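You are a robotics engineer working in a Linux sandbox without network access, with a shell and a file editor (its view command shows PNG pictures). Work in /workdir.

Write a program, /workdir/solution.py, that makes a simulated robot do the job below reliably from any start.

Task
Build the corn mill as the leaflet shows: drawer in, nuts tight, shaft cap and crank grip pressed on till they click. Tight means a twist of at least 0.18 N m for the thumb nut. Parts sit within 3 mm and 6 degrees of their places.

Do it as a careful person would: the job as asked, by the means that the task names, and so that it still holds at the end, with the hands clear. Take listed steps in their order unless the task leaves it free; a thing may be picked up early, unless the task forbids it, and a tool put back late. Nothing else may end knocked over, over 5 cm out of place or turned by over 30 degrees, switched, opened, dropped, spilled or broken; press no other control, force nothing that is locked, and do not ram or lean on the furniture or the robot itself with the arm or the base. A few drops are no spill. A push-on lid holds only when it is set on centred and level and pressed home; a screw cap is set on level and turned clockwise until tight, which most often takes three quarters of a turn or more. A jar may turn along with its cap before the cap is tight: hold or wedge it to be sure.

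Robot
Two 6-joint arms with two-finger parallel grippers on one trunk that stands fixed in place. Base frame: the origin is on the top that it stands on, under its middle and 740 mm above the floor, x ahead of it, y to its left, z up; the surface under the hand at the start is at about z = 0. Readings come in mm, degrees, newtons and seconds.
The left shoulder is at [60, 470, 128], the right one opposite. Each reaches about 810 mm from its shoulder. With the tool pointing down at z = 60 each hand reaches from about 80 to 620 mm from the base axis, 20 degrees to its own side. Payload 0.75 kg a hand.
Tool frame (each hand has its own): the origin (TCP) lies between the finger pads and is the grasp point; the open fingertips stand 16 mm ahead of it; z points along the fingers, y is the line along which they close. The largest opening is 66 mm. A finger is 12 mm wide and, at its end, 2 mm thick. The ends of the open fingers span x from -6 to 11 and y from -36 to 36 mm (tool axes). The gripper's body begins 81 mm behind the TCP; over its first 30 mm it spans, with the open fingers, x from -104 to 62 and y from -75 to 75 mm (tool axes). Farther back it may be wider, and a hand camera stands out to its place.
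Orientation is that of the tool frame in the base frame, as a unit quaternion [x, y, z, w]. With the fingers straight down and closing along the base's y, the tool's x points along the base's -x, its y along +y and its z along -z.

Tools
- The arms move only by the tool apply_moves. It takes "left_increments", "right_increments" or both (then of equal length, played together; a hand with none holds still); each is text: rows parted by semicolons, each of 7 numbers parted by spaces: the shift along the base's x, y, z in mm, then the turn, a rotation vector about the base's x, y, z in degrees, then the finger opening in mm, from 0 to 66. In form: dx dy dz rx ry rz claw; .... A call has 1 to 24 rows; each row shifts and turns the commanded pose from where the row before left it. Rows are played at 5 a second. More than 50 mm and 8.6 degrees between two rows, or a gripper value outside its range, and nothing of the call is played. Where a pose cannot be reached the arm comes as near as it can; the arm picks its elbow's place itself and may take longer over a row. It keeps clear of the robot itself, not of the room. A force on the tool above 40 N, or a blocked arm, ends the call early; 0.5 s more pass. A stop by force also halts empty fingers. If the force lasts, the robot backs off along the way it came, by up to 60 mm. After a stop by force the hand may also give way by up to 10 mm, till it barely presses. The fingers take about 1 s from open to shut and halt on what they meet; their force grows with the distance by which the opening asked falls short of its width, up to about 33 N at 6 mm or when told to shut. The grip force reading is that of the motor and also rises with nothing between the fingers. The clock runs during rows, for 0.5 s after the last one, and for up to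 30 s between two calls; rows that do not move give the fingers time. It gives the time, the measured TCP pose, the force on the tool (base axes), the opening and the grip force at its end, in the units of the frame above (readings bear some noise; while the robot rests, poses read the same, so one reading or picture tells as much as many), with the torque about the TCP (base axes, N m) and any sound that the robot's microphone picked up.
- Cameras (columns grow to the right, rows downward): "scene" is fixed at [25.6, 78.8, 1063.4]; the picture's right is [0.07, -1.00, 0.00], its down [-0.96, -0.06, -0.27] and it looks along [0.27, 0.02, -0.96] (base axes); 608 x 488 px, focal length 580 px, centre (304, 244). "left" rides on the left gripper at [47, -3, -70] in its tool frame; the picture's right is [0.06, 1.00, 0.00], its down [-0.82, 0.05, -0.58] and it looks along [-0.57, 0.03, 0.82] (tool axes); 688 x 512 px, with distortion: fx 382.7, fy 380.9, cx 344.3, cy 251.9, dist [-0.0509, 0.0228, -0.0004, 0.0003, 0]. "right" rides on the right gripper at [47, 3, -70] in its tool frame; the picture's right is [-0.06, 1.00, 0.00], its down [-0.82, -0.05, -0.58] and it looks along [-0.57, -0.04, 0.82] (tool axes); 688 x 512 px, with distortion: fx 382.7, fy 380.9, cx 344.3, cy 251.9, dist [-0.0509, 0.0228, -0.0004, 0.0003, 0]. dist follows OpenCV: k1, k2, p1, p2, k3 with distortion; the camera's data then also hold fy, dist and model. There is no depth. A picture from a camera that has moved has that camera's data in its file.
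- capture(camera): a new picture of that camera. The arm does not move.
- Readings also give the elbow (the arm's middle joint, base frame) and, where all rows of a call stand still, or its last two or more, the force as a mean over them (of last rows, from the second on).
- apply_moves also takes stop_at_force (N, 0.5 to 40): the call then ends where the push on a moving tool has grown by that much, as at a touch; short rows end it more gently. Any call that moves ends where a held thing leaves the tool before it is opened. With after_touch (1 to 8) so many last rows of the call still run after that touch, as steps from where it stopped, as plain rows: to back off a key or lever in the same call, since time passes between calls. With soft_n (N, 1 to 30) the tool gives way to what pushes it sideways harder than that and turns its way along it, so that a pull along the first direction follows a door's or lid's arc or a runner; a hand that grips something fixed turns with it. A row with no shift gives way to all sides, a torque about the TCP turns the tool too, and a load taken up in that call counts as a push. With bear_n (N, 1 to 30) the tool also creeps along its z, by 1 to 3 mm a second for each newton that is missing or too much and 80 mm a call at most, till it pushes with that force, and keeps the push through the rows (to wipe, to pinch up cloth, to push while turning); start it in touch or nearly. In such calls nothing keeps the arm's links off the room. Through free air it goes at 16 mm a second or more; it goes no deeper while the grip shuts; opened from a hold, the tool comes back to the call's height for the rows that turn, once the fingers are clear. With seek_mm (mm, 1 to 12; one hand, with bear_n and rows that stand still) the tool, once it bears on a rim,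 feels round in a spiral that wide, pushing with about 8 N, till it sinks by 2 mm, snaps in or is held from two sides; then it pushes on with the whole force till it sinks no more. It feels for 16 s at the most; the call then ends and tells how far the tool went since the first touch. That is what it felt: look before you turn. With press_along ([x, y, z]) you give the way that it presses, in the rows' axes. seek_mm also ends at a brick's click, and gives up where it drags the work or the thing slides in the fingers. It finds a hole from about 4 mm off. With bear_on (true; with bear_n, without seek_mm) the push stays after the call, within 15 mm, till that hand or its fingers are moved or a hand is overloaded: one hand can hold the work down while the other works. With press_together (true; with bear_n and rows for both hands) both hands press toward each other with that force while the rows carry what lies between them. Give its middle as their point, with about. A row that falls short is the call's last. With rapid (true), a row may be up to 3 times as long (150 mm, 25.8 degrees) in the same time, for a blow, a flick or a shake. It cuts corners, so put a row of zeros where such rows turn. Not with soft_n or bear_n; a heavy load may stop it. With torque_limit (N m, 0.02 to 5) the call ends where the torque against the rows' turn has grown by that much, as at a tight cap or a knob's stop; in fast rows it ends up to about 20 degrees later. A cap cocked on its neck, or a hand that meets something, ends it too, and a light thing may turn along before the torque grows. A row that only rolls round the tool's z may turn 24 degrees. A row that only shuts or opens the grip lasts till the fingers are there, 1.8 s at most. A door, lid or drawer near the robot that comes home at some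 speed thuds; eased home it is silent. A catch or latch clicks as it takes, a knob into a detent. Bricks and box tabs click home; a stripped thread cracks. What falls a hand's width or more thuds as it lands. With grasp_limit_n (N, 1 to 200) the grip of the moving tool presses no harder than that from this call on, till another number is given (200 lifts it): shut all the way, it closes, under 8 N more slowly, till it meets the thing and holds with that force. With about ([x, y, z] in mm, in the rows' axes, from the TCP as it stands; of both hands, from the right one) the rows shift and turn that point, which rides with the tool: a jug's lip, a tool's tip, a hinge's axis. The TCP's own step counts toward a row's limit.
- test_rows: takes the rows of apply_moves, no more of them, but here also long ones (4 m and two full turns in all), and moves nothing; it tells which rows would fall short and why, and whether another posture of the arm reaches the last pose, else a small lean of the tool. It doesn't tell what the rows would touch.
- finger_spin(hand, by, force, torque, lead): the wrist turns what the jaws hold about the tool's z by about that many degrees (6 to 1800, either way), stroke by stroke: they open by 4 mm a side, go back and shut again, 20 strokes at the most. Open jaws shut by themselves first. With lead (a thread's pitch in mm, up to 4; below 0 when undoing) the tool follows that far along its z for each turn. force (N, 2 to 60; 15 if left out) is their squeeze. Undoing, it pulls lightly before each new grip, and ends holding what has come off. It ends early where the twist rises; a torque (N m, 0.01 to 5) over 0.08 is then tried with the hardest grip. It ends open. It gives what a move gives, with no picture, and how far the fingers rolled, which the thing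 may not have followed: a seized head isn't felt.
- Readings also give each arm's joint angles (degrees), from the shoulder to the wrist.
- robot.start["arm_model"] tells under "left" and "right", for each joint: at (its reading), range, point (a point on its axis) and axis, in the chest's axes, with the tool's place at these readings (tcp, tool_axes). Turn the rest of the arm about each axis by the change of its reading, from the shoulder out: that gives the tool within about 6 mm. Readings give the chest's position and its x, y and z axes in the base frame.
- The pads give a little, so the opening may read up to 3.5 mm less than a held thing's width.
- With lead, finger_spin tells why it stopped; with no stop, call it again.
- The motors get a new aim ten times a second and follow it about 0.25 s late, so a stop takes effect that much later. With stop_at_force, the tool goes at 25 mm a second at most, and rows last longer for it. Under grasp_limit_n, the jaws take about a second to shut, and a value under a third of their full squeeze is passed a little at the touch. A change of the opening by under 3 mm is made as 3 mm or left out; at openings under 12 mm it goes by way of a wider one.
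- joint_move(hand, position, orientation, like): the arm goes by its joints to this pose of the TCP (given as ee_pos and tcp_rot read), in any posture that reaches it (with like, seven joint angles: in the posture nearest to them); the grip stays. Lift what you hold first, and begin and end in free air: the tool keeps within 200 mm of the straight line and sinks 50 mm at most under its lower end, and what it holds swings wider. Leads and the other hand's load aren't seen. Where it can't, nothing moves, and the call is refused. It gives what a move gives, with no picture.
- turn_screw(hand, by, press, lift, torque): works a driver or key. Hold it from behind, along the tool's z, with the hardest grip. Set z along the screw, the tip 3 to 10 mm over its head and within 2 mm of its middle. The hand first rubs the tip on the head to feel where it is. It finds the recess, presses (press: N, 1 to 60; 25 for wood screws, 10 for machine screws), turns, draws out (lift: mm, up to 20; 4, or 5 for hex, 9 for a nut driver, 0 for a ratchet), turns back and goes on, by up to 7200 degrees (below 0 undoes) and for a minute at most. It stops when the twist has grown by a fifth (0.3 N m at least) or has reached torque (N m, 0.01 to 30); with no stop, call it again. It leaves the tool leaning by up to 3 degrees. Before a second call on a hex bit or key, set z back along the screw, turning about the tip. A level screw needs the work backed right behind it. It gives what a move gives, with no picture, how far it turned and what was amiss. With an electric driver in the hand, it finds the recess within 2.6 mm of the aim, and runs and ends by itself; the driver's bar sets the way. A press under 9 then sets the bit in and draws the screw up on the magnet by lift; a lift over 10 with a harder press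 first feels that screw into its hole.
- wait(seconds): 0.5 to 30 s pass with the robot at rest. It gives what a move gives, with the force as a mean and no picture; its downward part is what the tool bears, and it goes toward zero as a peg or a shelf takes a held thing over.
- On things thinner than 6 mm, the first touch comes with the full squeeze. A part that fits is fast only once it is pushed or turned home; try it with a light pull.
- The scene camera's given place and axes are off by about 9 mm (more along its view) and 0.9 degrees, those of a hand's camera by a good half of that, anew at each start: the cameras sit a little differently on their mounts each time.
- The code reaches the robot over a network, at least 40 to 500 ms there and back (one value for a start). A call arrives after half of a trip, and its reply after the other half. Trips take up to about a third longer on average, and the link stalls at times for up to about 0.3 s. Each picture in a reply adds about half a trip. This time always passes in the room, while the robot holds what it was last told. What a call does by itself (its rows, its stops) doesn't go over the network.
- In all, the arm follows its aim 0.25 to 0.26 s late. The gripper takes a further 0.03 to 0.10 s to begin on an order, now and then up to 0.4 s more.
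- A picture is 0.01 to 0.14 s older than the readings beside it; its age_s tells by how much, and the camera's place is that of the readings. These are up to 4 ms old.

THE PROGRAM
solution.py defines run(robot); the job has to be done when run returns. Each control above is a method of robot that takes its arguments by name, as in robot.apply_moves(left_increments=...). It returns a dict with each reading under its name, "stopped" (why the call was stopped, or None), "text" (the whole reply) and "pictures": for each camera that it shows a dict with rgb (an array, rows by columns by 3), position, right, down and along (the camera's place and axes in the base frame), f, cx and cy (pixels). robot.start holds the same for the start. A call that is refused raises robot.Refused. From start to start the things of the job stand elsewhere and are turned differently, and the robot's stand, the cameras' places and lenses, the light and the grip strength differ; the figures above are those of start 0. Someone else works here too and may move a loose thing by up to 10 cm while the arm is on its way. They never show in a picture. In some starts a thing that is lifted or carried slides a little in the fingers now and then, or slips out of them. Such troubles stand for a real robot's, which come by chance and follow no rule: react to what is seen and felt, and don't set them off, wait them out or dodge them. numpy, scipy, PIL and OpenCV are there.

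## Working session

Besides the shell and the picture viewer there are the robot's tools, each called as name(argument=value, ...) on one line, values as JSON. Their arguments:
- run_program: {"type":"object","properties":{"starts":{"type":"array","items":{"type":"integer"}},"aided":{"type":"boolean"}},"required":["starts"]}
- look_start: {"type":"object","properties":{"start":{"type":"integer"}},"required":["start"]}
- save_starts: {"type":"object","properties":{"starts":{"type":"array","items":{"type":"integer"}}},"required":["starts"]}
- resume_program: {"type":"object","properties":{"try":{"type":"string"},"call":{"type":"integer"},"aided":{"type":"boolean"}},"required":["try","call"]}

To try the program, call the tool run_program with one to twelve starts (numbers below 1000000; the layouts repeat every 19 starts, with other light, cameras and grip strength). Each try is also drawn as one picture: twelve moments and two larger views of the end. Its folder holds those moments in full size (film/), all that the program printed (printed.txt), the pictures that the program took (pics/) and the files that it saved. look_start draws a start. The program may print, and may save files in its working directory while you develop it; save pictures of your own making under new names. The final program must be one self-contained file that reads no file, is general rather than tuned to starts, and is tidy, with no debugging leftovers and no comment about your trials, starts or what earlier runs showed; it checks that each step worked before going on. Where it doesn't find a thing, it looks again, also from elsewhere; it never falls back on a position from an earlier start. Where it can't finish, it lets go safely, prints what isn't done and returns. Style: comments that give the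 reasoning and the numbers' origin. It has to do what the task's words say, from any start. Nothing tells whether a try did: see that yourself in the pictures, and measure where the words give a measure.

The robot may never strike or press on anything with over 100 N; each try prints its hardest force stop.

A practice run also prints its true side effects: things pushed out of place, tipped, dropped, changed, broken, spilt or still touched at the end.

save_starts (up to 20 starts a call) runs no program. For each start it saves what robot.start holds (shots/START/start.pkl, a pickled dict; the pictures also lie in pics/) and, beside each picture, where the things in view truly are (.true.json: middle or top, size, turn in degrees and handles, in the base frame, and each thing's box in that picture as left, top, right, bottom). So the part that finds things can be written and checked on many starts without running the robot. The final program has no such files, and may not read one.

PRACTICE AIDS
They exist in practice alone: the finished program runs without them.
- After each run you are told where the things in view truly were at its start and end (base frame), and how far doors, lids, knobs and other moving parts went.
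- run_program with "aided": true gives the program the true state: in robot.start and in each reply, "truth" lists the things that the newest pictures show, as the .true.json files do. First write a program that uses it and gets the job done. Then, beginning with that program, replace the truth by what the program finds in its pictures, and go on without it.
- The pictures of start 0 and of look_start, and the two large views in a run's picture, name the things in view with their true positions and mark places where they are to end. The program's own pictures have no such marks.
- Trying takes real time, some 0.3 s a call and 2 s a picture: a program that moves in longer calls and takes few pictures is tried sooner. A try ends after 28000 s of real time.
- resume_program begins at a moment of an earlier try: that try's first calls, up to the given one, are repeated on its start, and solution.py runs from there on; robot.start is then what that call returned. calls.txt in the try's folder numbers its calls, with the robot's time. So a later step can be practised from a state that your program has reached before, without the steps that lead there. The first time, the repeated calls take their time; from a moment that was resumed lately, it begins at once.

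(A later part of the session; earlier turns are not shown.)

run_program(starts=[94,95,96,97,98,100,101,102,103,104,105,106])

```text
start 94: the program ran to its end; ended at 2988 s after 1486 calls; force stops 0; side effects: none; picture: runs/041_start94/film.png
truly, at the start (base frame, mm): mill body middle [337.0, 127.0, 92.0], turned -178.0 degrees; meal drawer middle [423.0, 423.0, 29.0], turned -88.0 degrees; burr spring middle [260.0, -130.0, 11.0], turned -90.0 degrees; burr shaft middle [470.0, -130.0, 67.0], turned -90.0 degrees; ring burr middle [470.0, -192.0, 24.0], turned -90.0 degrees; hopper middle [253.0, 448.0, 36.0], turned 73.0 degrees; brass pillar middle [345.0, -65.0, 43.0], turned -90.0 degrees; brass pillar middle [405.0, -65.0, 43.0], turned -90.0 degrees; mill bridge middle [417.0, 312.0, 10.0], turned -88.0 degrees; shaft collar middle [470.0, -65.0, 15.0], turned -90.0 degrees; crank middle [363.0, -196.0, 16.0], turned -90.0 degrees; thumb nut middle [325.0, -130.0, 12.0], turned -90.0 degrees; thumb nut middle [390.0, -130.0, 12.0], turned -90.0 degrees; crank grip middle [270.0, -65.0, 23.0], turned -90.0 degrees; shaft cap middle [272.0, 318.0, 13.0], turned -88.0 degrees; mill burr tray middle [370.0, -130.0, 10.0], turned -90.0 degrees
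truly, at the end (base frame, mm): mill body middle [246.0, 151.0, 92.0], turned -178.0 degrees; meal drawer middle [247.0, 172.0, 38.0], turned -178.0 degrees; burr shaft middle [245.0, 154.0, 153.0], turned -58.0 degrees; hopper middle [246.0, 155.0, 118.0], turned -152.0 degrees; brass pillar middle [303.0, 156.0, 115.0], turned -148.0 degrees; brass pillar middle [187.0, 152.0, 115.0], turned 22.0 degrees; mill bridge middle [245.0, 155.0, 160.0], turned -88.0 degrees; shaft collar middle [245.0, 155.0, 177.0], turned -14.0 degrees; crank middle [212.0, 172.0, 199.0], turned -118.0 degrees; thumb nut middle [303.0, 156.0, 174.0], turned -121.0 degrees; thumb nut middle [187.0, 152.0, 174.0], turned 28.0 degrees; crank grip middle [176.0, 191.0, 212.0], turned -42.0 degrees; shaft cap middle [245.0, 154.0, 215.0], turned -115.0 degrees; mill drawer tray middle [365.0, 381.0, 6.0], turned -88.0 degrees; dishcloth middle [322.0, -471.0, 18.0], its own corners [[313.0, -383.0, 3.0], [255.0, -506.0, 1.0], [365.0, -566.0, 1.0], [408.0, -357.0, 1.0]], 29% lying open; mill burr tray middle [370.0, -130.0, 10.0], turned -90.0 degrees
The mill is built.

start 95: the program ran to its end; ended at 1855 s after 1196 calls; force stops 0; side effects: none; picture: runs/041_start95/film.png
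truly, at the start (base frame, mm): mill body middle [337.0, 115.0, 92.0], turned 178.0 degrees; meal drawer middle [379.0, 380.0, 29.0], turned -90.0 degrees; burr spring middle [219.0, -166.0, 11.0], turned -85.0 degrees; burr shaft middle [428.0, -148.0, 67.0], turned -85.0 degrees; ring burr middle [434.0, -210.0, 24.0], turned -85.0 degrees; hopper middle [230.0, 366.0, 36.0], turned 150.0 degrees; brass pillar middle [298.0, -94.0, 43.0], turned -85.0 degrees; brass pillar middle [358.0, -89.0, 43.0], turned -85.0 degrees; mill bridge middle [370.0, 270.0, 10.0], turned -90.0 degrees; shaft collar middle [423.0, -84.0, 15.0], turned -85.0 degrees; crank middle [327.0, -223.0, 16.0], turned -85.0 degrees; thumb nut middle [284.0, -161.0, 12.0], turned -85.0 degrees; thumb nut middle [349.0, -155.0, 12.0], turned -85.0 degrees; crank grip middle [224.0, -101.0, 23.0], turned -85.0 degrees; shaft cap middle [225.0, 280.0, 13.0], turned -90.0 degrees; mill burr tray middle [329.0, -157.0, 10.0], turned -85.0 degrees
truly, at the end (base frame, mm): mill body middle [131.0, 106.0, 92.0], turned -140.0 degrees; meal drawer middle [116.0, 120.0, 38.0], turned -140.0 degrees; burr shaft middle [129.0, 109.0, 153.0], turned -78.0 degrees; hopper middle [129.0, 109.0, 118.0], turned -94.0 degrees; brass pillar middle [174.0, 145.0, 115.0], turned -179.0 degrees; brass pillar middle [84.0, 70.0, 115.0], turned 19.0 degrees; mill bridge middle [129.0, 109.0, 160.0], turned 130.0 degrees; shaft collar middle [129.0, 109.0, 177.0], turned -153.0 degrees; crank middle [91.0, 102.0, 199.0], turned -78.0 degrees; thumb nut middle [173.0, 145.0, 174.0], turned 168.0 degrees; thumb nut middle [85.0, 71.0, 174.0], turned 9.0 degrees; crank grip middle [51.0, 93.0, 212.0], turned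 -17.0 degrees; shaft cap middle [128.0, 110.0, 215.0], turned -105.0 degrees; mill drawer tray middle [320.0, 340.0, 6.0], turned -90.0 degrees; dishcloth middle [272.0, -521.0, 18.0], its own corners [[263.0, -433.0, 3.0], [205.0, -556.0, 1.0], [315.0, -616.0, 1.0], [358.0, -407.0, 1.0]], 29% lying open; mill burr tray middle [329.0, -157.0, 10.0], turned -85.0 degrees
The mill is built.

start 96: the program ran to its end; ended at 2156 s after 1396 calls; force stops 0; side effects: none; picture: runs/041_start96/film.png
truly, at the start (base frame, mm): mill body middle [378.0, 32.0, 92.0], turned 14.0 degrees; meal drawer middle [429.0, 330.0, 29.0], turned -90.0 degrees; burr spring middle [262.0, -232.0, 11.0], turned -90.0 degrees; burr shaft middle [472.0, -233.0, 67.0], turned -90.0 degrees; ring burr middle [472.0, -295.0, 24.0], turned -90.0 degrees; hopper middle [157.0, 315.0, 32.0], turned -140.0 degrees; brass pillar middle [348.0, -168.0, 43.0], turned -90.0 degrees; brass pillar middle [408.0, -168.0, 43.0], turned -90.0 degrees; mill bridge middle [420.0, 220.0, 10.0], turned -90.0 degrees; shaft collar middle [473.0, -168.0, 15.0], turned -90.0 degrees; crank middle [365.0, -299.0, 16.0], turned -90.0 degrees; thumb nut middle [327.0, -233.0, 12.0], turned -90.0 degrees; thumb nut middle [392.0, -233.0, 12.0], turned -90.0 degrees; crank grip middle [273.0, -167.0, 23.0], turned -90.0 degrees; shaft cap middle [275.0, 230.0, 13.0], turned -90.0 degrees; mill burr tray middle [372.0, -233.0, 10.0], turned -90.0 degrees
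truly, at the end (base frame, mm): mill body middle [138.0, 134.0, 92.0], turned -17.0 degrees; meal drawer middle [130.0, 115.0, 38.0], turned -17.0 degrees; burr shaft middle [137.0, 131.0, 153.0], turned -78.0 degrees; hopper middle [136.0, 132.0, 118.0], turned -49.0 degrees; brass pillar middle [82.0, 149.0, 115.0], turned -40.0 degrees; brass pillar middle [193.0, 115.0, 115.0], turned 139.0 degrees; mill bridge middle [137.0, 132.0, 160.0], turned -107.0 degrees; shaft collar middle [137.0, 132.0, 177.0], turned -76.0 degrees; crank middle [163.0, 103.0, 199.0], turned 42.0 degrees; thumb nut middle [82.0, 148.0, 174.0], turned -44.0 degrees; thumb nut middle [193.0, 114.0, 174.0], turned 139.0 degrees; crank grip middle [190.0, 73.0, 212.0], turned 59.0 degrees; shaft cap middle [138.0, 131.0, 215.0], turned -125.0 degrees; mill drawer tray middle [370.0, 293.0, 6.0], turned -91.0 degrees; mill burr tray middle [372.0, -233.0, 10.0], turned -90.0 degrees; dishcloth middle [323.0, -570.0, 18.0], its own corners [[313.0, -483.0, 3.0], [255.0, -606.0, 1.0], [365.0, -666.0, 1.0], [408.0, -456.0, 1.0]], 29% lying open
The mill is built.

start 97: the program ran to its end; ended at 1970 s after 1099 calls; force stops 0; side effects: none; picture: runs/041_start97/film.png
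truly, at the start (base frame, mm): mill body middle [351.0, 132.0, 92.0], turned -78.0 degrees; meal drawer middle [426.0, 425.0, 29.0], turned -91.0 degrees; burr spring middle [260.0, -130.0, 11.0], turned -90.0 degrees; burr shaft middle [470.0, -130.0, 67.0], turned -90.0 degrees; ring burr middle [470.0, -192.0, 24.0], turned -90.0 degrees; hopper middle [251.0, 459.0, 36.0], turned 158.0 degrees; brass pillar middle [345.0, -65.0, 43.0], turned -90.0 degrees; brass pillar middle [405.0, -65.0, 43.0], turned -90.0 degrees; mill bridge middle [415.0, 316.0, 10.0], turned -91.0 degrees; shaft collar middle [470.0, -65.0, 15.0], turned -90.0 degrees; crank middle [363.0, -196.0, 16.0], turned -90.0 degrees; thumb nut middle [325.0, -130.0, 12.0], turned -90.0 degrees; thumb nut middle [390.0, -130.0, 12.0], turned -90.0 degrees; crank grip middle [270.0, -65.0, 23.0], turned -90.0 degrees; shaft cap middle [270.0, 328.0, 13.0], turned -91.0 degrees; mill burr tray middle [370.0, -130.0, 10.0], turned -90.0 degrees
truly, at the end (base frame, mm): mill body middle [273.0, 165.0, 92.0], turned -77.0 degrees; meal drawer middle [253.0, 161.0, 38.0], turned -78.0 degrees; burr shaft middle [270.0, 163.0, 153.0], turned -18.0 degrees; ring burr middle [270.0, 165.0, 96.0], turned -1.0 degrees; hopper middle [270.0, 164.0, 118.0], turned -159.0 degrees; brass pillar middle [257.0, 221.0, 115.0], turned -40.0 degrees; brass pillar middle [283.0, 108.0, 115.0], turned 110.0 degrees; mill bridge middle [271.0, 164.0, 160.0], turned -168.0 degrees; shaft collar middle [270.0, 163.0, 177.0], turned -32.0 degrees; crank middle [259.0, 127.0, 199.0], turned -18.0 degrees; thumb nut middle [258.0, 221.0, 174.0], turned -48.0 degrees; thumb nut middle [283.0, 108.0, 174.0], turned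 84.0 degrees; crank grip middle [246.0, 87.0, 211.0], turned 58.0 degrees; shaft cap middle [270.0, 162.0, 215.0], turned -108.0 degrees; mill drawer tray middle [366.0, 386.0, 6.0], turned -91.0 degrees; dishcloth middle [323.0, -470.0, 18.0], its own corners [[313.0, -383.0, 3.0], [255.0, -506.0, 1.0], [365.0, -566.0, 1.0], [408.0, -356.0, 1.0]], 29% lying open
The mill is built.

start 98: the program ran to its end; ended at 1767 s after 1181 calls; force stops 0; side effects: none; picture: runs/041_start98/film.png
truly, at the start (base frame, mm): mill body middle [364.0, 113.0, 92.0], turned -31.0 degrees; meal drawer middle [429.0, 430.0, 29.0], turned -90.0 degrees; burr spring middle [260.0, -130.0, 11.0], turned -90.0 degrees; burr shaft middle [470.0, -130.0, 67.0], turned -90.0 degrees; ring burr middle [470.0, -192.0, 24.0], turned -90.0 degrees; hopper middle [253.0, 457.0, 36.0], turned 120.0 degrees; brass pillar middle [345.0, -65.0, 43.0], turned -90.0 degrees; brass pillar middle [405.0, -65.0, 43.0], turned -90.0 degrees; mill bridge middle [420.0, 320.0, 10.0], turned -90.0 degrees; shaft collar middle [470.0, -65.0, 15.0], turned -90.0 degrees; crank middle [363.0, -196.0, 16.0], turned -90.0 degrees; thumb nut middle [325.0, -130.0, 12.0], turned -90.0 degrees; thumb nut middle [390.0, -130.0, 12.0], turned -90.0 degrees; crank grip middle [270.0, -65.0, 23.0], turned -90.0 degrees; shaft cap middle [275.0, 330.0, 13.0], turned -90.0 degrees; mill burr tray middle [370.0, -130.0, 10.0], turned -90.0 degrees
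truly, at the end (base frame, mm): mill body middle [258.0, 148.0, 92.0], turned -48.0 degrees; meal drawer middle [242.0, 135.0, 38.0], turned -49.0 degrees; burr shaft middle [255.0, 146.0, 153.0], turned 13.0 degrees; hopper middle [255.0, 146.0, 118.0], turned -34.0 degrees; brass pillar middle [217.0, 190.0, 115.0], turned -25.0 degrees; brass pillar middle [294.0, 103.0, 115.0], turned 169.0 degrees; mill bridge middle [255.0, 146.0, 160.0], turned -139.0 degrees; shaft collar middle [255.0, 146.0, 177.0], turned -3.0 degrees; crank middle [263.0, 109.0, 199.0], turned 12.0 degrees; thumb nut middle [217.0, 189.0, 174.0], turned -23.0 degrees; thumb nut middle [294.0, 102.0, 174.0], turned -174.0 degrees; crank grip middle [272.0, 68.0, 212.0], turned 72.0 degrees; shaft cap middle [255.0, 145.0, 215.0], turned -103.0 degrees; mill drawer tray middle [369.0, 390.0, 6.0], turned -90.0 degrees; dishcloth middle [322.0, -471.0, 18.0], its own corners [[313.0, -383.0, 3.0], [255.0, -506.0, 1.0], [365.0, -566.0, 1.0], [408.0, -357.0, 1.0]], 29% lying open; mill burr tray middle [369.0, -131.0, 10.0], turned -90.0 degrees
The mill is built.

start 100: the program ran to its end; ended at 1808 s after 1197 calls; force stops 0; side effects: none; picture: runs/041_start100/film.png
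truly, at the start (base frame, mm): mill body middle [394.0, 107.0, 92.0], turned -167.0 degrees; meal drawer middle [430.0, 430.0, 29.0], turned -90.0 degrees; burr spring middle [260.0, -130.0, 11.0], turned -90.0 degrees; burr shaft middle [470.0, -130.0, 67.0], turned -90.0 degrees; ring burr middle [470.0, -192.0, 24.0], turned -90.0 degrees; hopper middle [235.0, 539.0, 32.0], turned 150.0 degrees; brass pillar middle [345.0, -65.0, 43.0], turned -90.0 degrees; brass pillar middle [405.0, -65.0, 43.0], turned -90.0 degrees; mill bridge middle [420.0, 320.0, 10.0], turned -90.0 degrees; shaft collar middle [470.0, -65.0, 15.0], turned -90.0 degrees; crank middle [363.0, -196.0, 16.0], turned -90.0 degrees; thumb nut middle [325.0, -130.0, 12.0], turned -90.0 degrees; thumb nut middle [390.0, -130.0, 12.0], turned -90.0 degrees; crank grip middle [270.0, -65.0, 23.0], turned -90.0 degrees; shaft cap middle [275.0, 330.0, 13.0], turned -90.0 degrees; mill burr tray middle [370.0, -130.0, 10.0], turned -90.0 degrees
truly, at the end (base frame, mm): mill body middle [240.0, 146.0, 92.0], turned -142.0 degrees; meal drawer middle [227.0, 162.0, 38.0], turned -142.0 degrees; burr shaft middle [238.0, 148.0, 153.0], turned -21.0 degrees; hopper middle [238.0, 148.0, 118.0], turned -98.0 degrees; brass pillar middle [284.0, 185.0, 115.0], turned -150.0 degrees; brass pillar middle [193.0, 112.0, 115.0], turned 63.0 degrees; mill bridge middle [238.0, 148.0, 160.0], turned 128.0 degrees; shaft collar middle [238.0, 148.0, 177.0], turned -5.0 degrees; crank middle [201.0, 142.0, 199.0], turned -81.0 degrees; thumb nut middle [284.0, 184.0, 174.0], turned -119.0 degrees; thumb nut middle [193.0, 112.0, 174.0], turned 68.0 degrees; crank grip middle [160.0, 135.0, 211.0],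 turned -7.0 degrees; shaft cap middle [238.0, 148.0, 215.0], turned -124.0 degrees; mill drawer tray middle [370.0, 390.0, 6.0], turned -90.0 degrees; dishcloth middle [322.0, -471.0, 18.0], its own corners [[313.0, -383.0, 3.0], [255.0, -506.0, 1.0], [365.0, -566.0, 1.0], [408.0, -357.0, 1.0]], 29% lying open; mill burr tray middle [370.0, -130.0, 10.0], turned -90.0 degrees
The mill is built.

start 101: the program ran to its end; ended at 2298 s after 1701 calls; force stops 1, the hardest at 40 N; side effects: none; picture: runs/041_start101/film.png
truly, at the start (base frame, mm): mill body middle [317.0, 130.0, 92.0], turned -77.0 degrees; meal drawer middle [379.0, 430.0, 29.0], turned -90.0 degrees; burr spring middle [210.0, -130.0, 11.0], turned -90.0 degrees; burr shaft middle [420.0, -130.0, 67.0], turned -90.0 degrees; ring burr middle [420.0, -192.0, 24.0], turned -90.0 degrees; hopper middle [235.0, 435.0, 36.0], turned -90.0 degrees; brass pillar middle [295.0, -65.0, 43.0], turned -90.0 degrees; brass pillar middle [355.0, -65.0, 43.0], turned -90.0 degrees; mill bridge middle [370.0, 320.0, 10.0], turned -90.0 degrees; shaft collar middle [420.0, -65.0, 15.0], turned -90.0 degrees; crank middle [313.0, -196.0, 16.0], turned -90.0 degrees; thumb nut middle [275.0, -130.0, 12.0], turned -90.0 degrees; thumb nut middle [340.0, -130.0, 12.0], turned -90.0 degrees; crank grip middle [220.0, -65.0, 23.0], turned -90.0 degrees; shaft cap middle [225.0, 330.0, 13.0], turned -90.0 degrees; mill burr tray middle [320.0, -130.0, 10.0], turned -90.0 degrees
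truly, at the end (base frame, mm): mill body middle [270.0, 158.0, 92.0], turned -92.0 degrees; meal drawer middle [249.0, 157.0, 38.0], turned -92.0 degrees; burr shaft middle [267.0, 156.0, 153.0], turned -45.0 degrees; ring burr middle [267.0, 157.0, 96.0], turned -17.0 degrees; hopper middle [267.0, 156.0, 118.0], turned 71.0 degrees; brass pillar middle [268.0, 216.0, 115.0], turned -70.0 degrees; brass pillar middle [265.0, 99.0, 115.0], turned 111.0 degrees; mill bridge middle [267.0, 157.0, 160.0], turned 178.0 degrees; shaft collar middle [267.0, 156.0, 177.0], turned -48.0 degrees; crank middle [240.0, 129.0, 199.0], turned -45.0 degrees; thumb nut middle [268.0, 216.0, 174.0], turned -54.0 degrees; thumb nut middle [265.0, 100.0, 174.0], turned 55.0 degrees; crank grip middle [264.0, -79.0, 18.0], turned -77.0 degrees; shaft cap middle [266.0, 155.0, 214.0], turned -134.0 degrees; mill drawer tray middle [320.0, 390.0, 6.0], turned -90.0 degrees; dishcloth middle [272.0, -471.0, 18.0], its own corners [[263.0, -383.0, 3.0], [205.0, -506.0, 1.0], [315.0, -566.0, 1.0], [358.0, -357.0, 1.0]], 29% lying open
Stopped, since the crank does not stay at its angle. Not done: turn the crank to its place; see that the drawer has stayed in.

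start 102: the program ran to its end; ended at 2051 s after 1345 calls; force stops 0; side effects: none; picture: runs/041_start102/film.png
truly, at the start (base frame, mm): mill body middle [336.0, 54.0, 92.0], turned -145.0 degrees; meal drawer middle [420.0, 333.0, 29.0], turned -87.0 degrees; burr spring middle [260.0, -227.0, 11.0], turned -90.0 degrees; burr shaft middle [470.0, -226.0, 67.0], turned -90.0 degrees; ring burr middle [471.0, -288.0, 24.0], turned -90.0 degrees; hopper middle [248.0, 328.0, 36.0], turned -53.0 degrees; brass pillar middle [345.0, -162.0, 43.0], turned -90.0 degrees; brass pillar middle [405.0, -161.0, 43.0], turned -90.0 degrees; mill bridge middle [417.0, 223.0, 10.0], turned -87.0 degrees; shaft collar middle [470.0, -161.0, 15.0], turned -90.0 degrees; crank middle [363.0, -293.0, 16.0], turned -90.0 degrees; thumb nut middle [325.0, -227.0, 12.0], turned -90.0 degrees; thumb nut middle [390.0, -226.0, 12.0], turned -90.0 degrees; crank grip middle [270.0, -162.0, 23.0], turned -90.0 degrees; shaft cap middle [272.0, 224.0, 13.0], turned -87.0 degrees; mill burr tray middle [370.0, -226.0, 10.0], turned -90.0 degrees
truly, at the end (base frame, mm): mill body middle [119.0, 109.0, 92.0], turned -125.0 degrees; meal drawer middle [102.0, 120.0, 38.0], turned -125.0 degrees; ring burr middle [116.0, 112.0, 96.0], turned -65.0 degrees; hopper middle [116.0, 112.0, 118.0], turned 89.0 degrees; brass pillar middle [150.0, 158.0, 115.0], turned -102.0 degrees; brass pillar middle [83.0, 64.0, 115.0], turned 57.0 degrees; mill bridge middle [116.0, 111.0, 160.0], turned 144.0 degrees; shaft collar middle [115.0, 111.0, 177.0], turned -124.0 degrees; crank middle [80.0, 95.0, 199.0], turned -65.0 degrees; thumb nut middle [150.0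, 158.0, 174.0], turned -138.0 degrees; thumb nut middle [82.0, 63.0, 174.0], turned -170.0 degrees; crank grip middle [43.0, 78.0, 211.0], turned 11.0 degrees; shaft cap middle [114.0, 111.0, 215.0], turned -121.0 degrees; mill drawer tray middle [363.0, 290.0, 6.0], turned -87.0 degrees; mill burr tray middle [370.0, -227.0, 10.0], turned -90.0 degrees; dishcloth middle [323.0, -570.0, 18.0], its own corners [[313.0, -483.0, 3.0], [255.0, -606.0, 1.0], [365.0, -666.0, 1.0], [408.0, -456.0, 1.0]], 29% lying open
The mill is built.

start 103: the program ran to its end; ended at 1895 s after 1169 calls; force stops 0; side effects: none; picture: runs/041_start103/film.png
truly, at the start (base frame, mm): mill body middle [307.0, 10.0, 92.0], turned -123.0 degrees; meal drawer middle [429.0, 330.0, 29.0], turned -90.0 degrees; burr spring middle [258.0, -229.0, 11.0], turned -93.0 degrees; burr shaft middle [468.0, -238.0, 67.0], turned -93.0 degrees; ring burr middle [465.0, -300.0, 24.0], turned -93.0 degrees; hopper middle [144.0, 311.0, 32.0], turned -148.0 degrees; brass pillar middle [346.0, -168.0, 43.0], turned -93.0 degrees; brass pillar middle [406.0, -171.0, 43.0], turned -93.0 degrees; mill bridge middle [420.0, 220.0, 10.0], turned -90.0 degrees; shaft collar middle [471.0, -174.0, 15.0], turned -93.0 degrees; crank middle [357.0, -299.0, 16.0], turned -93.0 degrees; thumb nut middle [323.0, -232.0, 12.0], turned -93.0 degrees; thumb nut middle [388.0, -235.0, 12.0], turned -93.0 degrees; crank grip middle [271.0, -164.0, 23.0], turned -93.0 degrees; shaft cap middle [275.0, 230.0, 13.0], turned -90.0 degrees; mill burr tray middle [368.0, -234.0, 10.0], turned -93.0 degrees
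truly, at the end (base frame, mm): mill body middle [125.0, 105.0, 92.0], turned -138.0 degrees; meal drawer middle [111.0, 120.0, 38.0], turned -138.0 degrees; burr shaft middle [123.0, 107.0, 153.0], turned -76.0 degrees; ring burr middle [123.0, 107.0, 96.0], turned -41.0 degrees; hopper middle [123.0, 107.0, 118.0], turned 12.0 degrees; brass pillar middle [166.0, 146.0, 115.0], turned -160.0 degrees; brass pillar middle [80.0, 67.0, 115.0], turned 20.0 degrees; mill bridge middle [123.0, 107.0, 160.0], turned 132.0 degrees; shaft collar middle [123.0, 107.0, 177.0], turned -139.0 degrees; crank middle [86.0, 98.0, 199.0], turned -76.0 degrees; thumb nut middle [166.0, 146.0, 174.0], turned -171.0 degrees; thumb nut middle [80.0, 68.0, 174.0], turned 32.0 degrees; crank grip middle [46.0, 88.0, 211.0], turned -21.0 degrees; shaft cap middle [122.0, 107.0, 215.0], turned -117.0 degrees; mill drawer tray middle [370.0, 290.0, 6.0], turned -90.0 degrees; mill burr tray middle [367.0, -235.0, 10.0], turned -92.0 degrees
The mill is built.

start 104: the program ran to its end; ended at 1971 s after 1128 calls; force stops 0; side effects: none; picture: runs/041_start104/film.png
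truly, at the start (base frame, mm): mill body middle [355.0, 48.0, 92.0], turned -132.0 degrees; meal drawer middle [380.0, 380.0, 29.0], turned -90.0 degrees; burr spring middle [210.0, -180.0, 11.0], turned -90.0 degrees; burr shaft middle [420.0, -180.0, 67.0], turned -90.0 degrees; ring burr middle [420.0, -242.0, 24.0], turned -90.0 degrees; hopper middle [141.0, 321.0, 32.0], turned -29.0 degrees; brass pillar middle [295.0, -115.0, 43.0], turned -90.0 degrees; brass pillar middle [355.0, -115.0, 43.0], turned -90.0 degrees; mill bridge middle [370.0, 270.0, 10.0], turned -90.0 degrees; shaft collar middle [420.0, -115.0, 15.0], turned -90.0 degrees; crank middle [313.0, -246.0, 16.0], turned -90.0 degrees; thumb nut middle [275.0, -180.0, 12.0], turned -90.0 degrees; thumb nut middle [340.0, -180.0, 12.0], turned -90.0 degrees; crank grip middle [220.0, -115.0, 23.0], turned -90.0 degrees; shaft cap middle [225.0, 280.0, 13.0], turned -90.0 degrees; mill burr tray middle [320.0, -180.0, 10.0], turned -90.0 degrees
truly, at the end (base frame, mm): mill body middle [122.0, 95.0, 92.0], turned -142.0 degrees; meal drawer middle [108.0, 110.0, 38.0], turned -142.0 degrees; hopper middle [120.0, 97.0, 118.0], turned 141.0 degrees; brass pillar middle [165.0, 134.0, 115.0], turned -166.0 degrees; brass pillar middle [75.0, 62.0, 115.0], turned 16.0 degrees; mill bridge middle [120.0, 98.0, 160.0], turned 128.0 degrees; shaft collar middle [119.0, 98.0, 177.0], turned -95.0 degrees; crank middle [82.0, 92.0, 199.0], turned -80.0 degrees; thumb nut middle [166.0, 133.0, 174.0], turned -175.0 degrees; thumb nut middle [74.0, 62.0, 174.0], turned -45.0 degrees; crank grip middle [41.0, 85.0, 212.0], turned -21.0 degrees; shaft cap middle [118.0, 99.0, 215.0], turned -124.0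 degrees; mill drawer tray middle [320.0, 340.0, 6.0], turned -90.0 degrees; dishcloth middle [272.0, -521.0, 18.0], its own corners [[263.0, -433.0, 3.0], [205.0, -556.0, 1.0], [315.0, -616.0, 1.0], [358.0, -407.0, 1.0]], 29% lying open; mill burr tray middle [320.0, -180.0, 10.0], turned -90.0 degrees; corn mill leaflet middle [577.0, 360.0, 133.0], turned -90.0 degrees
The mill is built.

start 105: the program ran to its end; ended at 2253 s after 1263 calls; force stops 1, the hardest at 40 N; side effects: none; picture: runs/041_start105/film.png
truly, at the start (base frame, mm): mill body middle [349.0, -6.0, 92.0], turned 83.0 degrees; meal drawer middle [369.0, 333.0, 29.0], turned -87.0 degrees; burr spring middle [210.0, -230.0, 11.0], turned -90.0 degrees; burr shaft middle [420.0, -230.0, 67.0], turned -90.0 degrees; ring burr middle [420.0, -292.0, 24.0], turned -90.0 degrees; hopper middle [216.0, 327.0, 36.0], turned 146.0 degrees; brass pillar middle [295.0, -165.0, 43.0], turned -90.0 degrees; brass pillar middle [355.0, -165.0, 43.0], turned -90.0 degrees; mill bridge middle [366.0, 223.0, 10.0], turned -87.0 degrees; shaft collar middle [420.0, -165.0, 15.0], turned -90.0 degrees; crank middle [313.0, -296.0, 16.0], turned -90.0 degrees; thumb nut middle [275.0, -230.0, 12.0], turned -90.0 degrees; thumb nut middle [340.0, -230.0, 12.0], turned -90.0 degrees; crank grip middle [220.0, -165.0, 23.0], turned -90.0 degrees; shaft cap middle [220.0, 224.0, 13.0], turned -87.0 degrees; corn mill leaflet middle [582.0, 342.0, 133.0], turned -90.0 degrees
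truly, at the end (base frame, mm): mill body middle [111.0, 98.0, 92.0], turned 143.0 degrees; meal drawer middle [122.0, 116.0, 38.0], turned 143.0 degrees; burr shaft middle [113.0, 101.0, 153.0], turned -97.0 degrees; hopper middle [113.0, 100.0, 118.0], turned -58.0 degrees; brass pillar middle [159.0, 65.0, 115.0], turned 120.0 degrees; brass pillar middle [66.0, 136.0, 115.0], turned -37.0 degrees; mill bridge middle [113.0, 100.0, 160.0], turned -127.0 degrees; shaft collar middle [113.0, 100.0, 177.0], turned -37.0 degrees; crank middle [98.0, 136.0, 199.0], turned -157.0 degrees; thumb nut middle [159.0, 66.0, 174.0], turned 119.0 degrees; thumb nut middle [67.0, 136.0, 174.0], turned -41.0 degrees; crank grip middle [82.0, 173.0, 212.0], turned -98.0 degrees; shaft cap middle [113.0, 101.0, 215.0], turned -110.0 degrees; mill drawer tray middle [312.0, 290.0, 6.0], turned -87.0 degrees; mill burr tray middle [319.0, -231.0, 10.0], turned -90.0 degrees; dishcloth middle [273.0, -570.0, 18.0], its own corners [[263.0, -483.0, 3.0], [205.0, -606.0, 1.0], [315.0, -666.0, 1.0], [358.0, -456.0, 1.0]], 29% lying open
The mill is built.

start 106: the program ran to its end; ended at 1902 s after 1153 calls; force stops 1, the hardest at 40 N; side effects: none; picture: runs/041_start106/film.png
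truly, at the start (base frame, mm): mill body middle [376.0, 150.0, 92.0], turned -122.0 degrees; meal drawer middle [429.0, 430.0, 29.0], turned -90.0 degrees; burr spring middle [260.0, -130.0, 11.0], turned -90.0 degrees; burr shaft middle [470.0, -130.0, 67.0], turned -90.0 degrees; ring burr middle [470.0, -192.0, 24.0], turned -90.0 degrees; hopper middle [267.0, 528.0, 32.0], turned -26.0 degrees; brass pillar middle [345.0, -65.0, 43.0], turned -90.0 degrees; brass pillar middle [405.0, -65.0, 43.0], turned -90.0 degrees; mill bridge middle [420.0, 320.0, 10.0], turned -90.0 degrees; shaft collar middle [470.0, -65.0, 15.0], turned -90.0 degrees; crank middle [363.0, -196.0, 16.0], turned -90.0 degrees; thumb nut middle [325.0, -130.0, 12.0], turned -90.0 degrees; thumb nut middle [390.0, -130.0, 12.0], turned -90.0 degrees; crank grip middle [270.0, -65.0, 23.0], turned -90.0 degrees; shaft cap middle [275.0, 330.0, 13.0], turned -90.0 degrees; mill burr tray middle [370.0, -130.0, 10.0], turned -90.0 degrees
truly, at the end (base frame, mm): mill body middle [245.0, 145.0, 92.0], turned -121.0 degrees; meal drawer middle [227.0, 154.0, 38.0], turned -121.0 degrees; burr shaft middle [242.0, 146.0, 153.0], turned 0.0 degrees; ring burr middle [242.0, 147.0, 96.0], turned -18.0 degrees; hopper middle [242.0, 147.0, 118.0], turned 81.0 degrees; brass pillar middle [273.0, 196.0, 115.0], turned -112.0 degrees; brass pillar middle [213.0, 96.0, 115.0], turned 83.0 degrees; mill bridge middle [243.0, 147.0, 160.0], turned 149.0 degrees; shaft collar middle [242.0, 146.0, 177.0], turned -73.0 degrees; crank middle [208.0, 127.0, 199.0], turned -60.0 degrees; thumb nut middle [272.0, 196.0, 174.0], turned -90.0 degrees; thumb nut middle [213.0, 96.0, 174.0], turned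 77.0 degrees; crank grip middle [173.0, 107.0, 211.0], turned 62.0 degrees; shaft cap middle [241.0, 146.0, 215.0], turned -116.0 degrees; mill drawer tray middle [370.0, 390.0, 6.0], turned -90.0 degrees; dishcloth middle [323.0, -470.0, 18.0], its own corners [[313.0, -383.0, 3.0], [255.0, -506.0, 1.0], [365.0, -566.0, 1.0], [408.0, -356.0, 1.0]], 29% lying open
The mill is built.
```

```bash
cd /workdir && ls runs/041_start101 && ls runs/041_start101/pics | grep png | sort -n | tail -70 | tr '\n' ' '; wc -l runs/041_start101/calls.txt; tail -5 runs/041_start101/calls.txt; cat runs/041_start101/printed.txt | tail
```

```text
calls.txt
film
film.png
pics
printed.txt
solution.py
774_left.png 788_left.png 799_left.png 812_left.png 835_left.png 839_right.png 853_right.png 866_left.png 878_left.png 891_left.png 909_left.png 915_left.png 930_left.png 945_left.png 961_left.png 972_left.png 985_left.png 1000_left.png 1015_left.png 1029_left.png 1055_left.png 1059_right.png 1068_right.png 1080_left.png 1093_left.png 1106_left.png 1110_right.png 1122_right.png 1134_left.png 1147_left.png 1170_left.png 1175_left.png 1179_left.png 1188_left.png 1208_left.png 1211_left.png 1222_left.png 1237_left.png 1250_left.png 1263_left.png 1277_left.png 1289_left.png 1301_left.png 1313_left.png 1323_left.png 1333_left.png 1366_left.png 1385_left.png 1401_left.png 1416_left.png 1434_left.png 1449_left.png 1466_left.png 1482_left.png 1499_left.png 1515_left.png 1532_left.png 1550_left.png 1564_left.png 1581_left.png 1599_left.png 1618_left.png 1635_left.png 1653_left.png 1669_left.png 1686_left.png 1702_left.png 1719_left.png 1735_left.png 1750_left.png 1701 runs/041_start101/calls.txt
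1697 2292.2 s apply_moves
1698 2293.6 s apply_moves
1699 2294.7 s apply_moves
1700 2297.2 s apply_moves
1701 2298.2 s apply_moves
Stopped, since the crank does not stay at its angle. Not done: turn the crank to its place; see that the drawer has stayed in.
```

View /workdir/runs/041_start101/film.png

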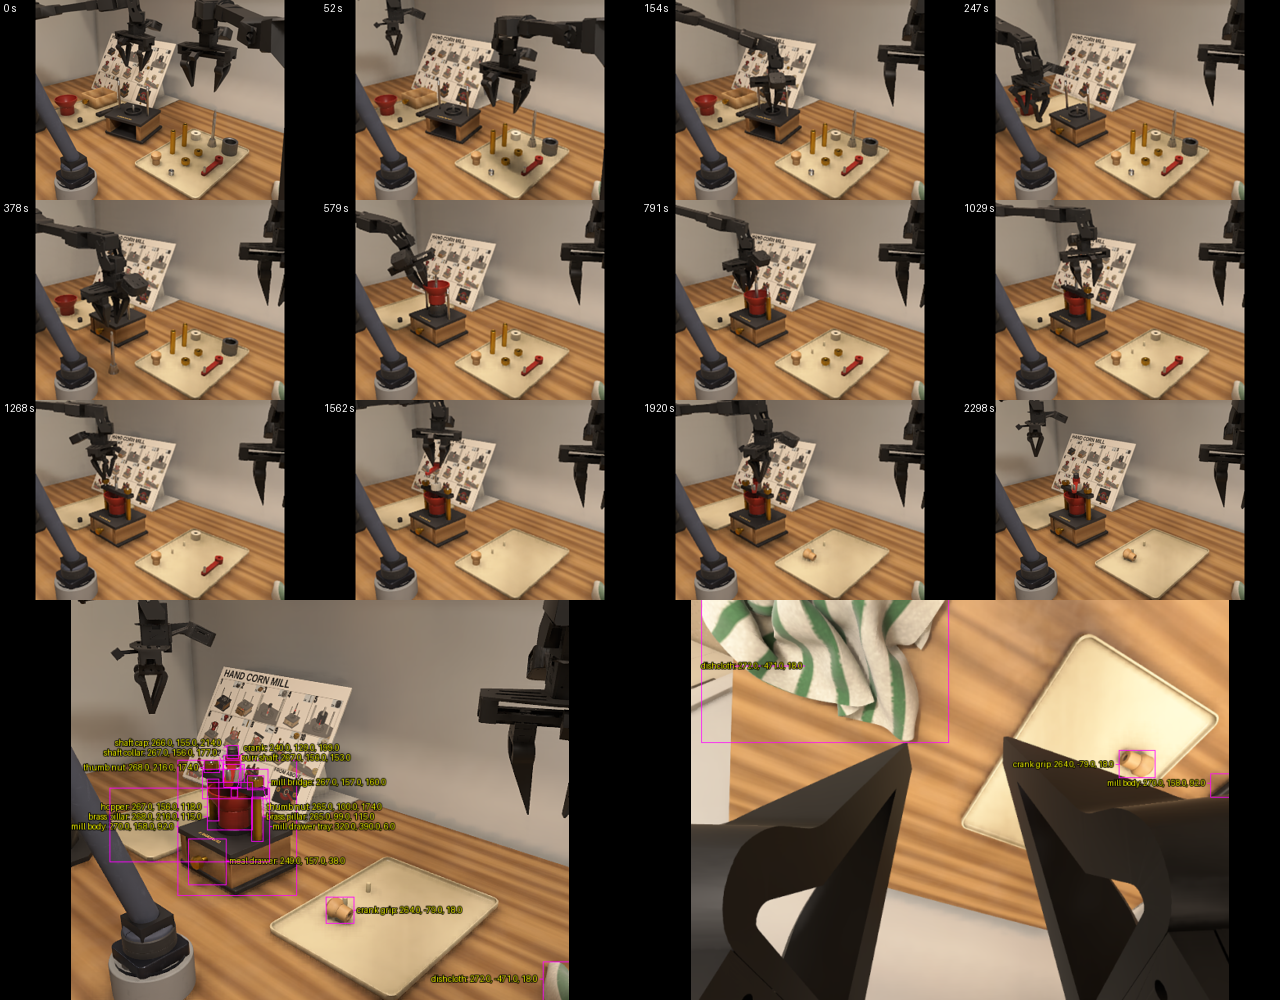

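```bash
cd /workdir && python3 - <<'E'
import cv2, numpy as np
names="1134 1147 1170 1175 1179 1188 1208 1211 1222 1237 1250 1263 1277 1289 1301 1313 1323 1333 1366 1385".split()
ims=[]
for n in names:
    im=cv2.imread(f'runs/041_start101/pics/{n}_left.png'); im=cv2.resize(im,(400,298),interpolation=cv2.INTER_AREA)
    cv2.putText(im,n,(5,20),0,0.7,(255,255,255),2); ims.append(im)
cv2.imwrite('/tmp/a.png',np.vstack([np.hstack(ims[k:k+4]) for k in range(0,20,4)]))
E
sed -n 1130,1345p runs/041_start101/calls.txt | awk '{printf "%s:%s:%s ", $1,$2,substr($4,1,3)}'; ls runs/041_start101/film
```

```text
1130:1613.7:app 1131:1614.7:app 1132:1615.7:app 1133:1616.7:app 1134:1617.7:app 1135:1618.7:app 1136:1619.6:app 1137:1620.6:app 1138:1621.8:app 1139:1622.7:app 1140:1623.7:app 1141:1624.7:app 1142:1625.6:app 1143:1626.6:app 1144:1627.6:app 1145:1628.5:app 1146:1629.5:app 1147:1630.7:app 1148:1632.5:app 1149:1632.5:cap 1150:1637.7:app 1151:1638.8:app 1152:1638.9:cap 1153:1640.0:app 1154:1641.4:app 1155:1642.3:app 1156:1643.5:app 1157:1645.0:app 1158:1646.4:app 1159:1649.9:app 1160:1655.3:app 1161:1656.2:app 1162:1656.3:cap 1163:1657.6:app 1164:1658.6:app 1165:1659.5:app 1166:1660.5:app 1167:1661.5:app 1168:1662.4:app 1169:1663.4:app 1170:1664.3:app 1171:1665.3:app 1172:1666.3:app 1173:1667.5:app 1174:1668.4:app 1175:1669.4:app 1176:1671.0:app 1177:1671.0:cap 1178:1672.3:app 1179:1673.3:app 1180:1674.2:app 1181:1675.2:app 1182:1676.4:app 1183:1677.3:app 1184:1678.5:app 1185:1679.5:app 1186:1680.5:app 1187:1681.4:app 1188:1682.4:app 1189:1684.0:app 1190:1684.0:cap 1191:1685.3:app 1192:1686.3:app 1193:1687.3:app 1194:1688.2:app 1195:1689.2:app 1196:1690.2:app 1197:1691.3:app 1198:1692.3:app 1199:1693.3:app 1200:1694.2:app 1201:1695.2:app 1202:1696.8:app 1203:1696.8:cap 1204:1698.1:app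 1205:1699.1:app 1206:1700.0:app 1207:1701.0:app 1208:1702.1:app 1209:1703.1:app 1210:1704.1:app 1211:1705.0:app 1212:1706.0:app 1213:1707.0:app 1214:1707.9:app 1215:1709.2:app 1216:1710.6:app 1217:1710.6:cap 1218:1711.9:app 1219:1713.0:app 1220:1714.0:app 1221:1715.2:app 1222:1716.2:app 1223:1717.1:app 1224:1718.3:app 1225:1719.2:app 1226:1720.2:app 1227:1721.2:app 1228:1722.7:app 1229:1722.8:cap 1230:1724.0:app 1231:1725.0:app 1232:1726.0:app 1233:1726.9:app 1234:1728.1:app 1235:1729.2:app 1236:1730.2:app 1237:1731.2:app 1238:1732.2:app 1239:1733.7:app 1240:1733.8:cap 1241:1735.0:app 1242:1736.2:app 1243:1737.1:app 1244:1738.1:app 1245:1739.1:app 1246:1740.0:app 1247:1741.2:app 1248:1742.2:app 1249:1743.1:app 1250:1744.1:app 1251:1745.7:app 1252:1745.7:cap 1253:1746.9:app 1254:1747.9:app 1255:1748.9:app 1256:1750.0:app 1257:1751.0:app 1258:1752.0:app 1259:1752.9:app 1260:1753.9:app 1261:1755.5:app 1262:1755.5:cap 1263:1756.8:app 1264:1757.7:app 1265:1758.7:app 1266:1759.9:app 1267:1760.8:app 1268:1761.8:app 1269:1762.8:app 1270:1763.7:app 1271:1765.3:app 1272:1765.3:cap 1273:1766.6:app 1274:1767.6:app 1275:1768.5:app 1276:1769.5:app 1277:1770.5:app 1278:1771.4:app 1279:1772.4:app 1280:1773.4:app 1281:1774.5:app 1282:1775.5:app 1283:1776.5:app 1284:1777.4:app 1285:1778.4:app 1286:1779.6:app 1287:1780.5:app 1288:1781.5:app 1289:1782.5:app 1290:1783.4:app 1291:1784.4:app 1292:1785.3:app 1293:1786.3:app 1294:1787.3:app 1295:1788.2:app 1296:1789.2:app 1297:1790.3:app 1298:1791.9:wai 1299:1792.8:app 1300:1793.8:app 1301:1794.9:app 1302:1795.9:app 1303:1797.1:app 1304:1802.3:app 1305:1802.3:cap 1306:1805.6:app 1307:1806.8:app 1308:1807.8:app 1309:1808.8:app 1310:1809.7:app 1311:1811.1:app 1312:1812.6:app 1313:1813.8:app 1314:1815.0:app 1315:1815.9:app 1316:1816.9:app 1317:1817.9:app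 1318:1818.8:app 1319:1820.2:app 1320:1821.6:app 1321:1822.7:app 1322:1824.2:app 1323:1824.3:cap 1324:1827.7:app 1325:1828.9:app 1326:1829.9:app 1327:1830.8:app 1328:1832.2:app 1329:1833.6:app 1330:1834.7:app 1331:1835.9:app 1332:1836.9:app 1333:1837.8:app 1334:1838.8:app 1335:1840.2:app 1336:1841.5:app 1337:1842.6:app 1338:1844.2:app 1339:1844.2:cap 1340:1847.7:app 1341:1848.8:app 1342:1850.0:app 1343:1851.0:app 1344:1852.3:app 1345:1853.9:app 00_0s.png
01_52s.png
02_154s.png
03_247s.png
04_378s.png
05_579s.png
06_791s.png
07_1029s.png
08_1268s.png
09_1562s.png
10_1920s.png
11_2298s.png
```

View /tmp/a.png

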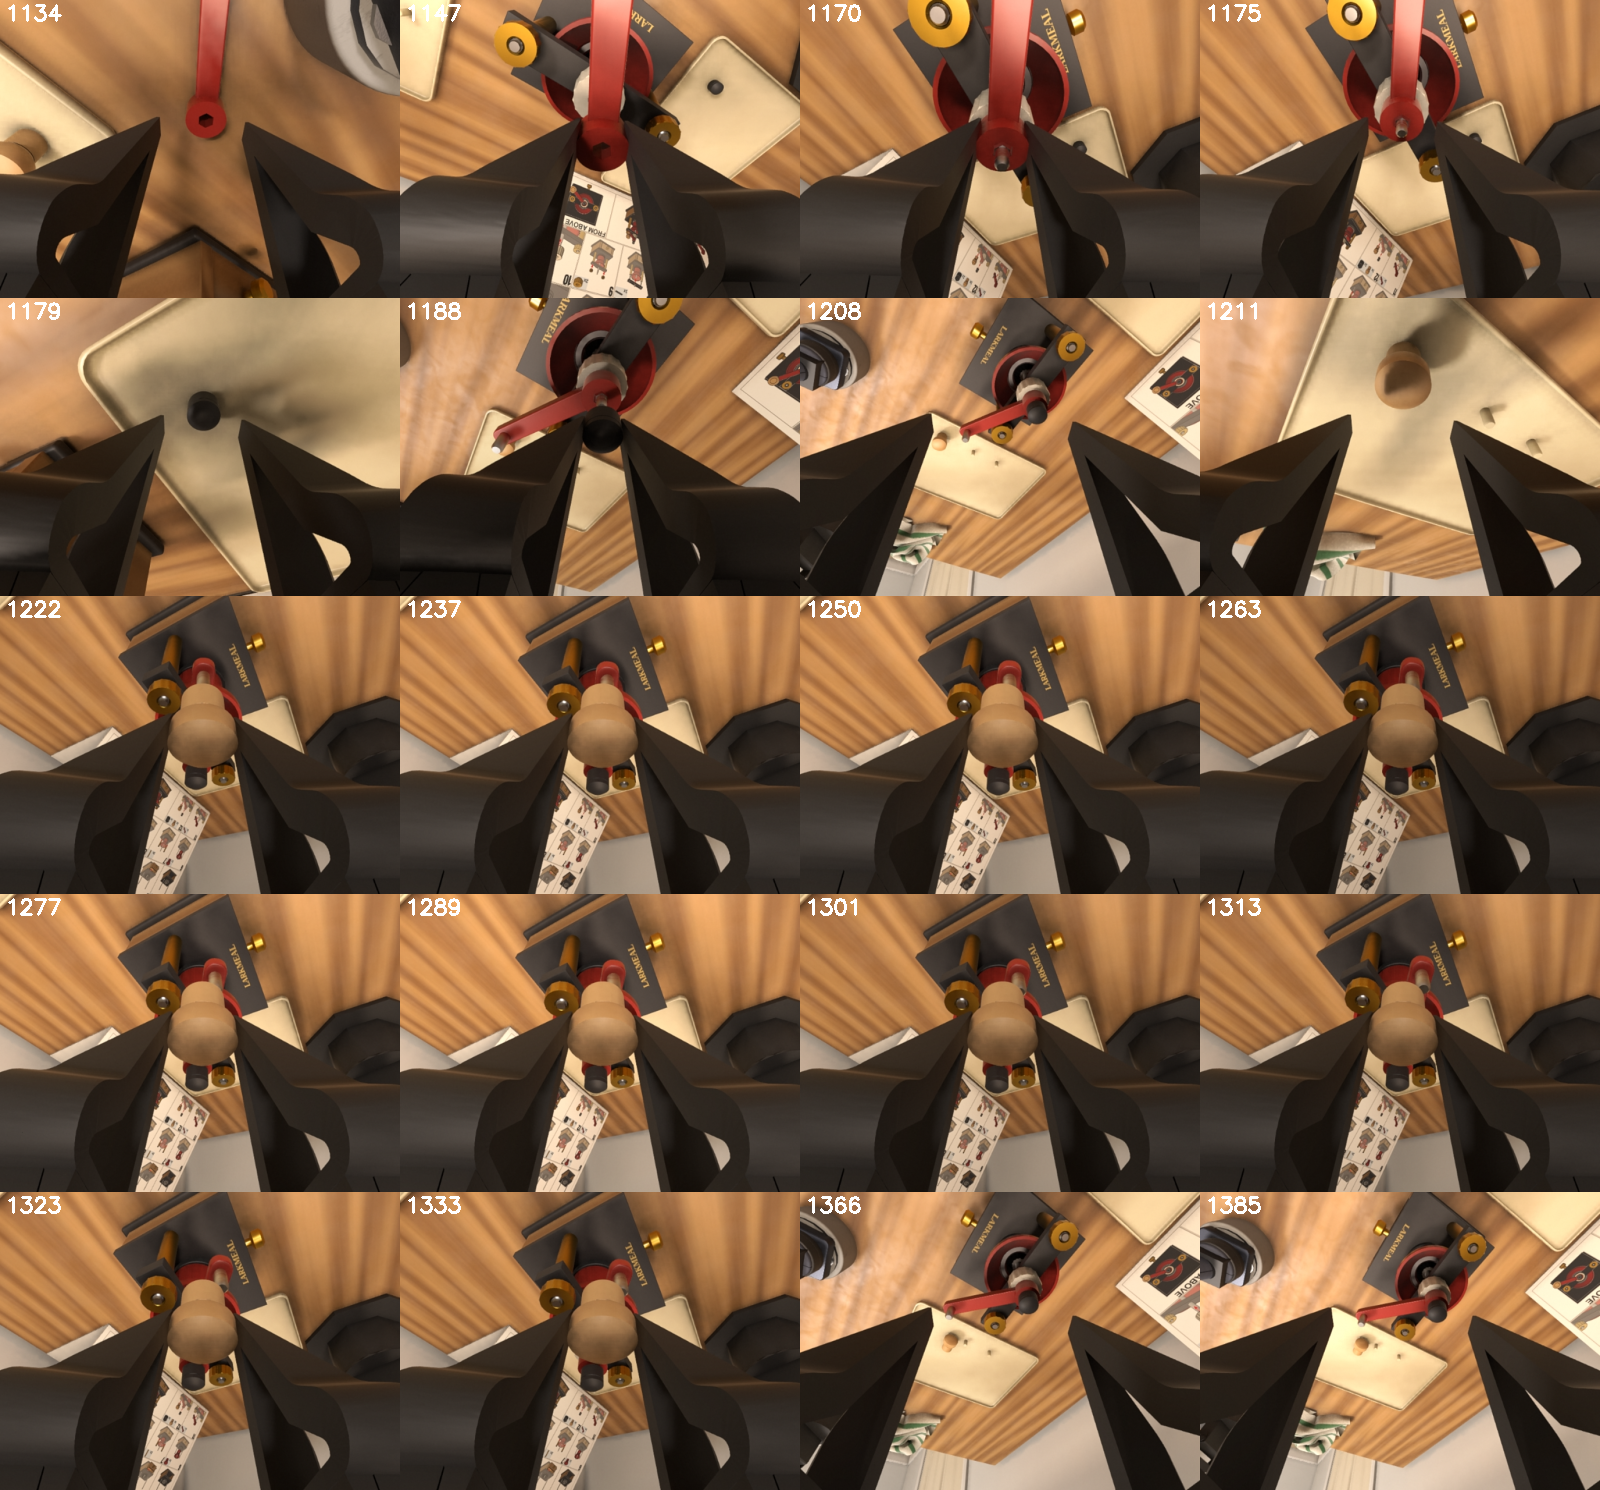

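```bash
cd /workdir && cat dev/devsol.py; ls dev; cat runs/041_start101/pics/1222_left.json; grep -n "gate\|over \|crank \|held crank grip\|press \|seat " runs/040_start9[0-2]/notes.txt | awk -F: '$2>380' | grep -A14 "held crank grip" | tail -60
```

```text
import sys; sys.path.insert(0,'/workdir/dev')
from devlib import *
def tell_step(job,rb,thing):
    if 'truth' not in rb.start: return
    T=rb.capture(camera='scene').get('truth',[]); B=truth_of(T,'mill body')
    if B and isinstance(thing,Thing):
        for t in T:
            if t['name']==NAMES.get(thing.kind.name,thing.kind.name): note('TRUE',t['name'],carry(inverse(B[0]),t['centre']),t['foot_top_z'],'yaw',wrap(t['yaw']-yaw_of(B[0])),'tilt',t['tilt'])
def run_dev(robot,first=0,last=99,state=None,hook=None):
    if state: state=glob.glob('/workdir/runs/'+state.replace('/','*/'))[0]
    rb=Log(robot,int(state.split('_')[-1][:-4]) if state else 0); k=-1
    try:
        job=restore(state,rb) if state else Job(rb)
        if hook: hook(job,rb)
        for k,(name,*step) in enumerate(job.steps()):
            if first<=k<=last:
                note('## STEP',k,name); job.attempt(*step); tell_step(job,rb,step[-1] if k==16 else step[1] if len(step)>1 else None); keep(job,f'{k} {name}')
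        print('done' if last<99 or job.park() else 'not parked')
    except Exception:
        s=traceback.format_exc(); note('EXC',s.splitlines()[-1]); open('exc.txt','w').write(s); print('step',k,s.splitlines()[-1][:150])
    rb.save()
def exp(robot,state,f):
    base=int(state.split('_')[-1][:-4]); rb=Log(robot,base)
    try: f(restore(glob.glob('/workdir/runs/'+state.replace('/','*/'))[0],rb),rb)
    except Exception:
        s=traceback.format_exc(); note('EXC',s.splitlines()[-1]); open('exc.txt','w').write(s); print(s[-500:])
    rb.save()
__pycache__
all.py
bench.pkl
bench.py
bench28.pkl
blind.py
blind2.py
body.py
body2.py
build.py
calls.py
dbg.py
devlib.py
devsol.py
drops.py
ed.py
fake.py
h.py
kfit.py
kin.py
lag.py
lib.py
map.py
mkbench.py
mont.py
parts.py
parts2.py
pool.py
raw.py
rep.py
slips.py
sounds.py
steps.py
stops.py
sum.sh
sv.py
tf.py
unused.py
wrap.py
{"position": [199.1, 38.6, 314.4], "right": [-0.8851, 0.4643, 0.0332], "down": [0.3496, 0.6162, 0.7058], "along": [0.3073, 0.6362, -0.7077], "f": 382.7, "cx": 344.3, "cy": 251.9, "fy": 380.9, "dist": [-0.0509, 0.0228, -0.0004, 0.0003, 0], "model": "radial", "age_s": 0.111}runs/040_start90/notes.txt:386:1182 held crank grip 0.84 69 28.60 [-1.0 0.1 -0.1 0.0 -0.6 0.0]
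runs/040_start90/notes.txt:387:1183 over [-0.2 0.3 -0.6 0.0 -0.1 -0.1]
runs/040_start90/notes.txt:388:1187 gate 209.11 [0.0 0.0] -1.60 [2.0 -2.9 5.0]
runs/040_start90/notes.txt:389:1189 seat -2.03 [0.0 0.0] [1.7 -2.2 7.2]
runs/040_start90/notes.txt:390:1190 press 3 [-0.4 -0.1 -2.2] [4.5 -5.8 12.2] 1
runs/040_start90/notes.txt:391:1191 press 6 [0.5 -0.4 -4.1] [5.4 -6.5 13.8] 2
runs/040_start90/notes.txt:392:1194 == STATE 15 press the crank grip on 1194 t 2129.60
runs/040_start90/notes.txt:393:1194 ## STEP 16 turn the crank to its place
runs/040_start90/notes.txt:395:1198 crank 0.54 36 -26.27 [71.7 -35.3 212.0]
runs/040_start90/notes.txt:397:1214 crank 0.69 49 -31.09 [69.2 -41.2 210.8]
runs/040_start90/notes.txt:398:1214 == STATE 16 turn the crank to its place 1214 t None
runs/040_start92/notes.txt:381:1245 crank 0.54 28 -30.90 [68.5 -41.1 212.3]
runs/040_start92/notes.txt:382:1245 == STATE 16 turn the crank to its place 1245 t None
```

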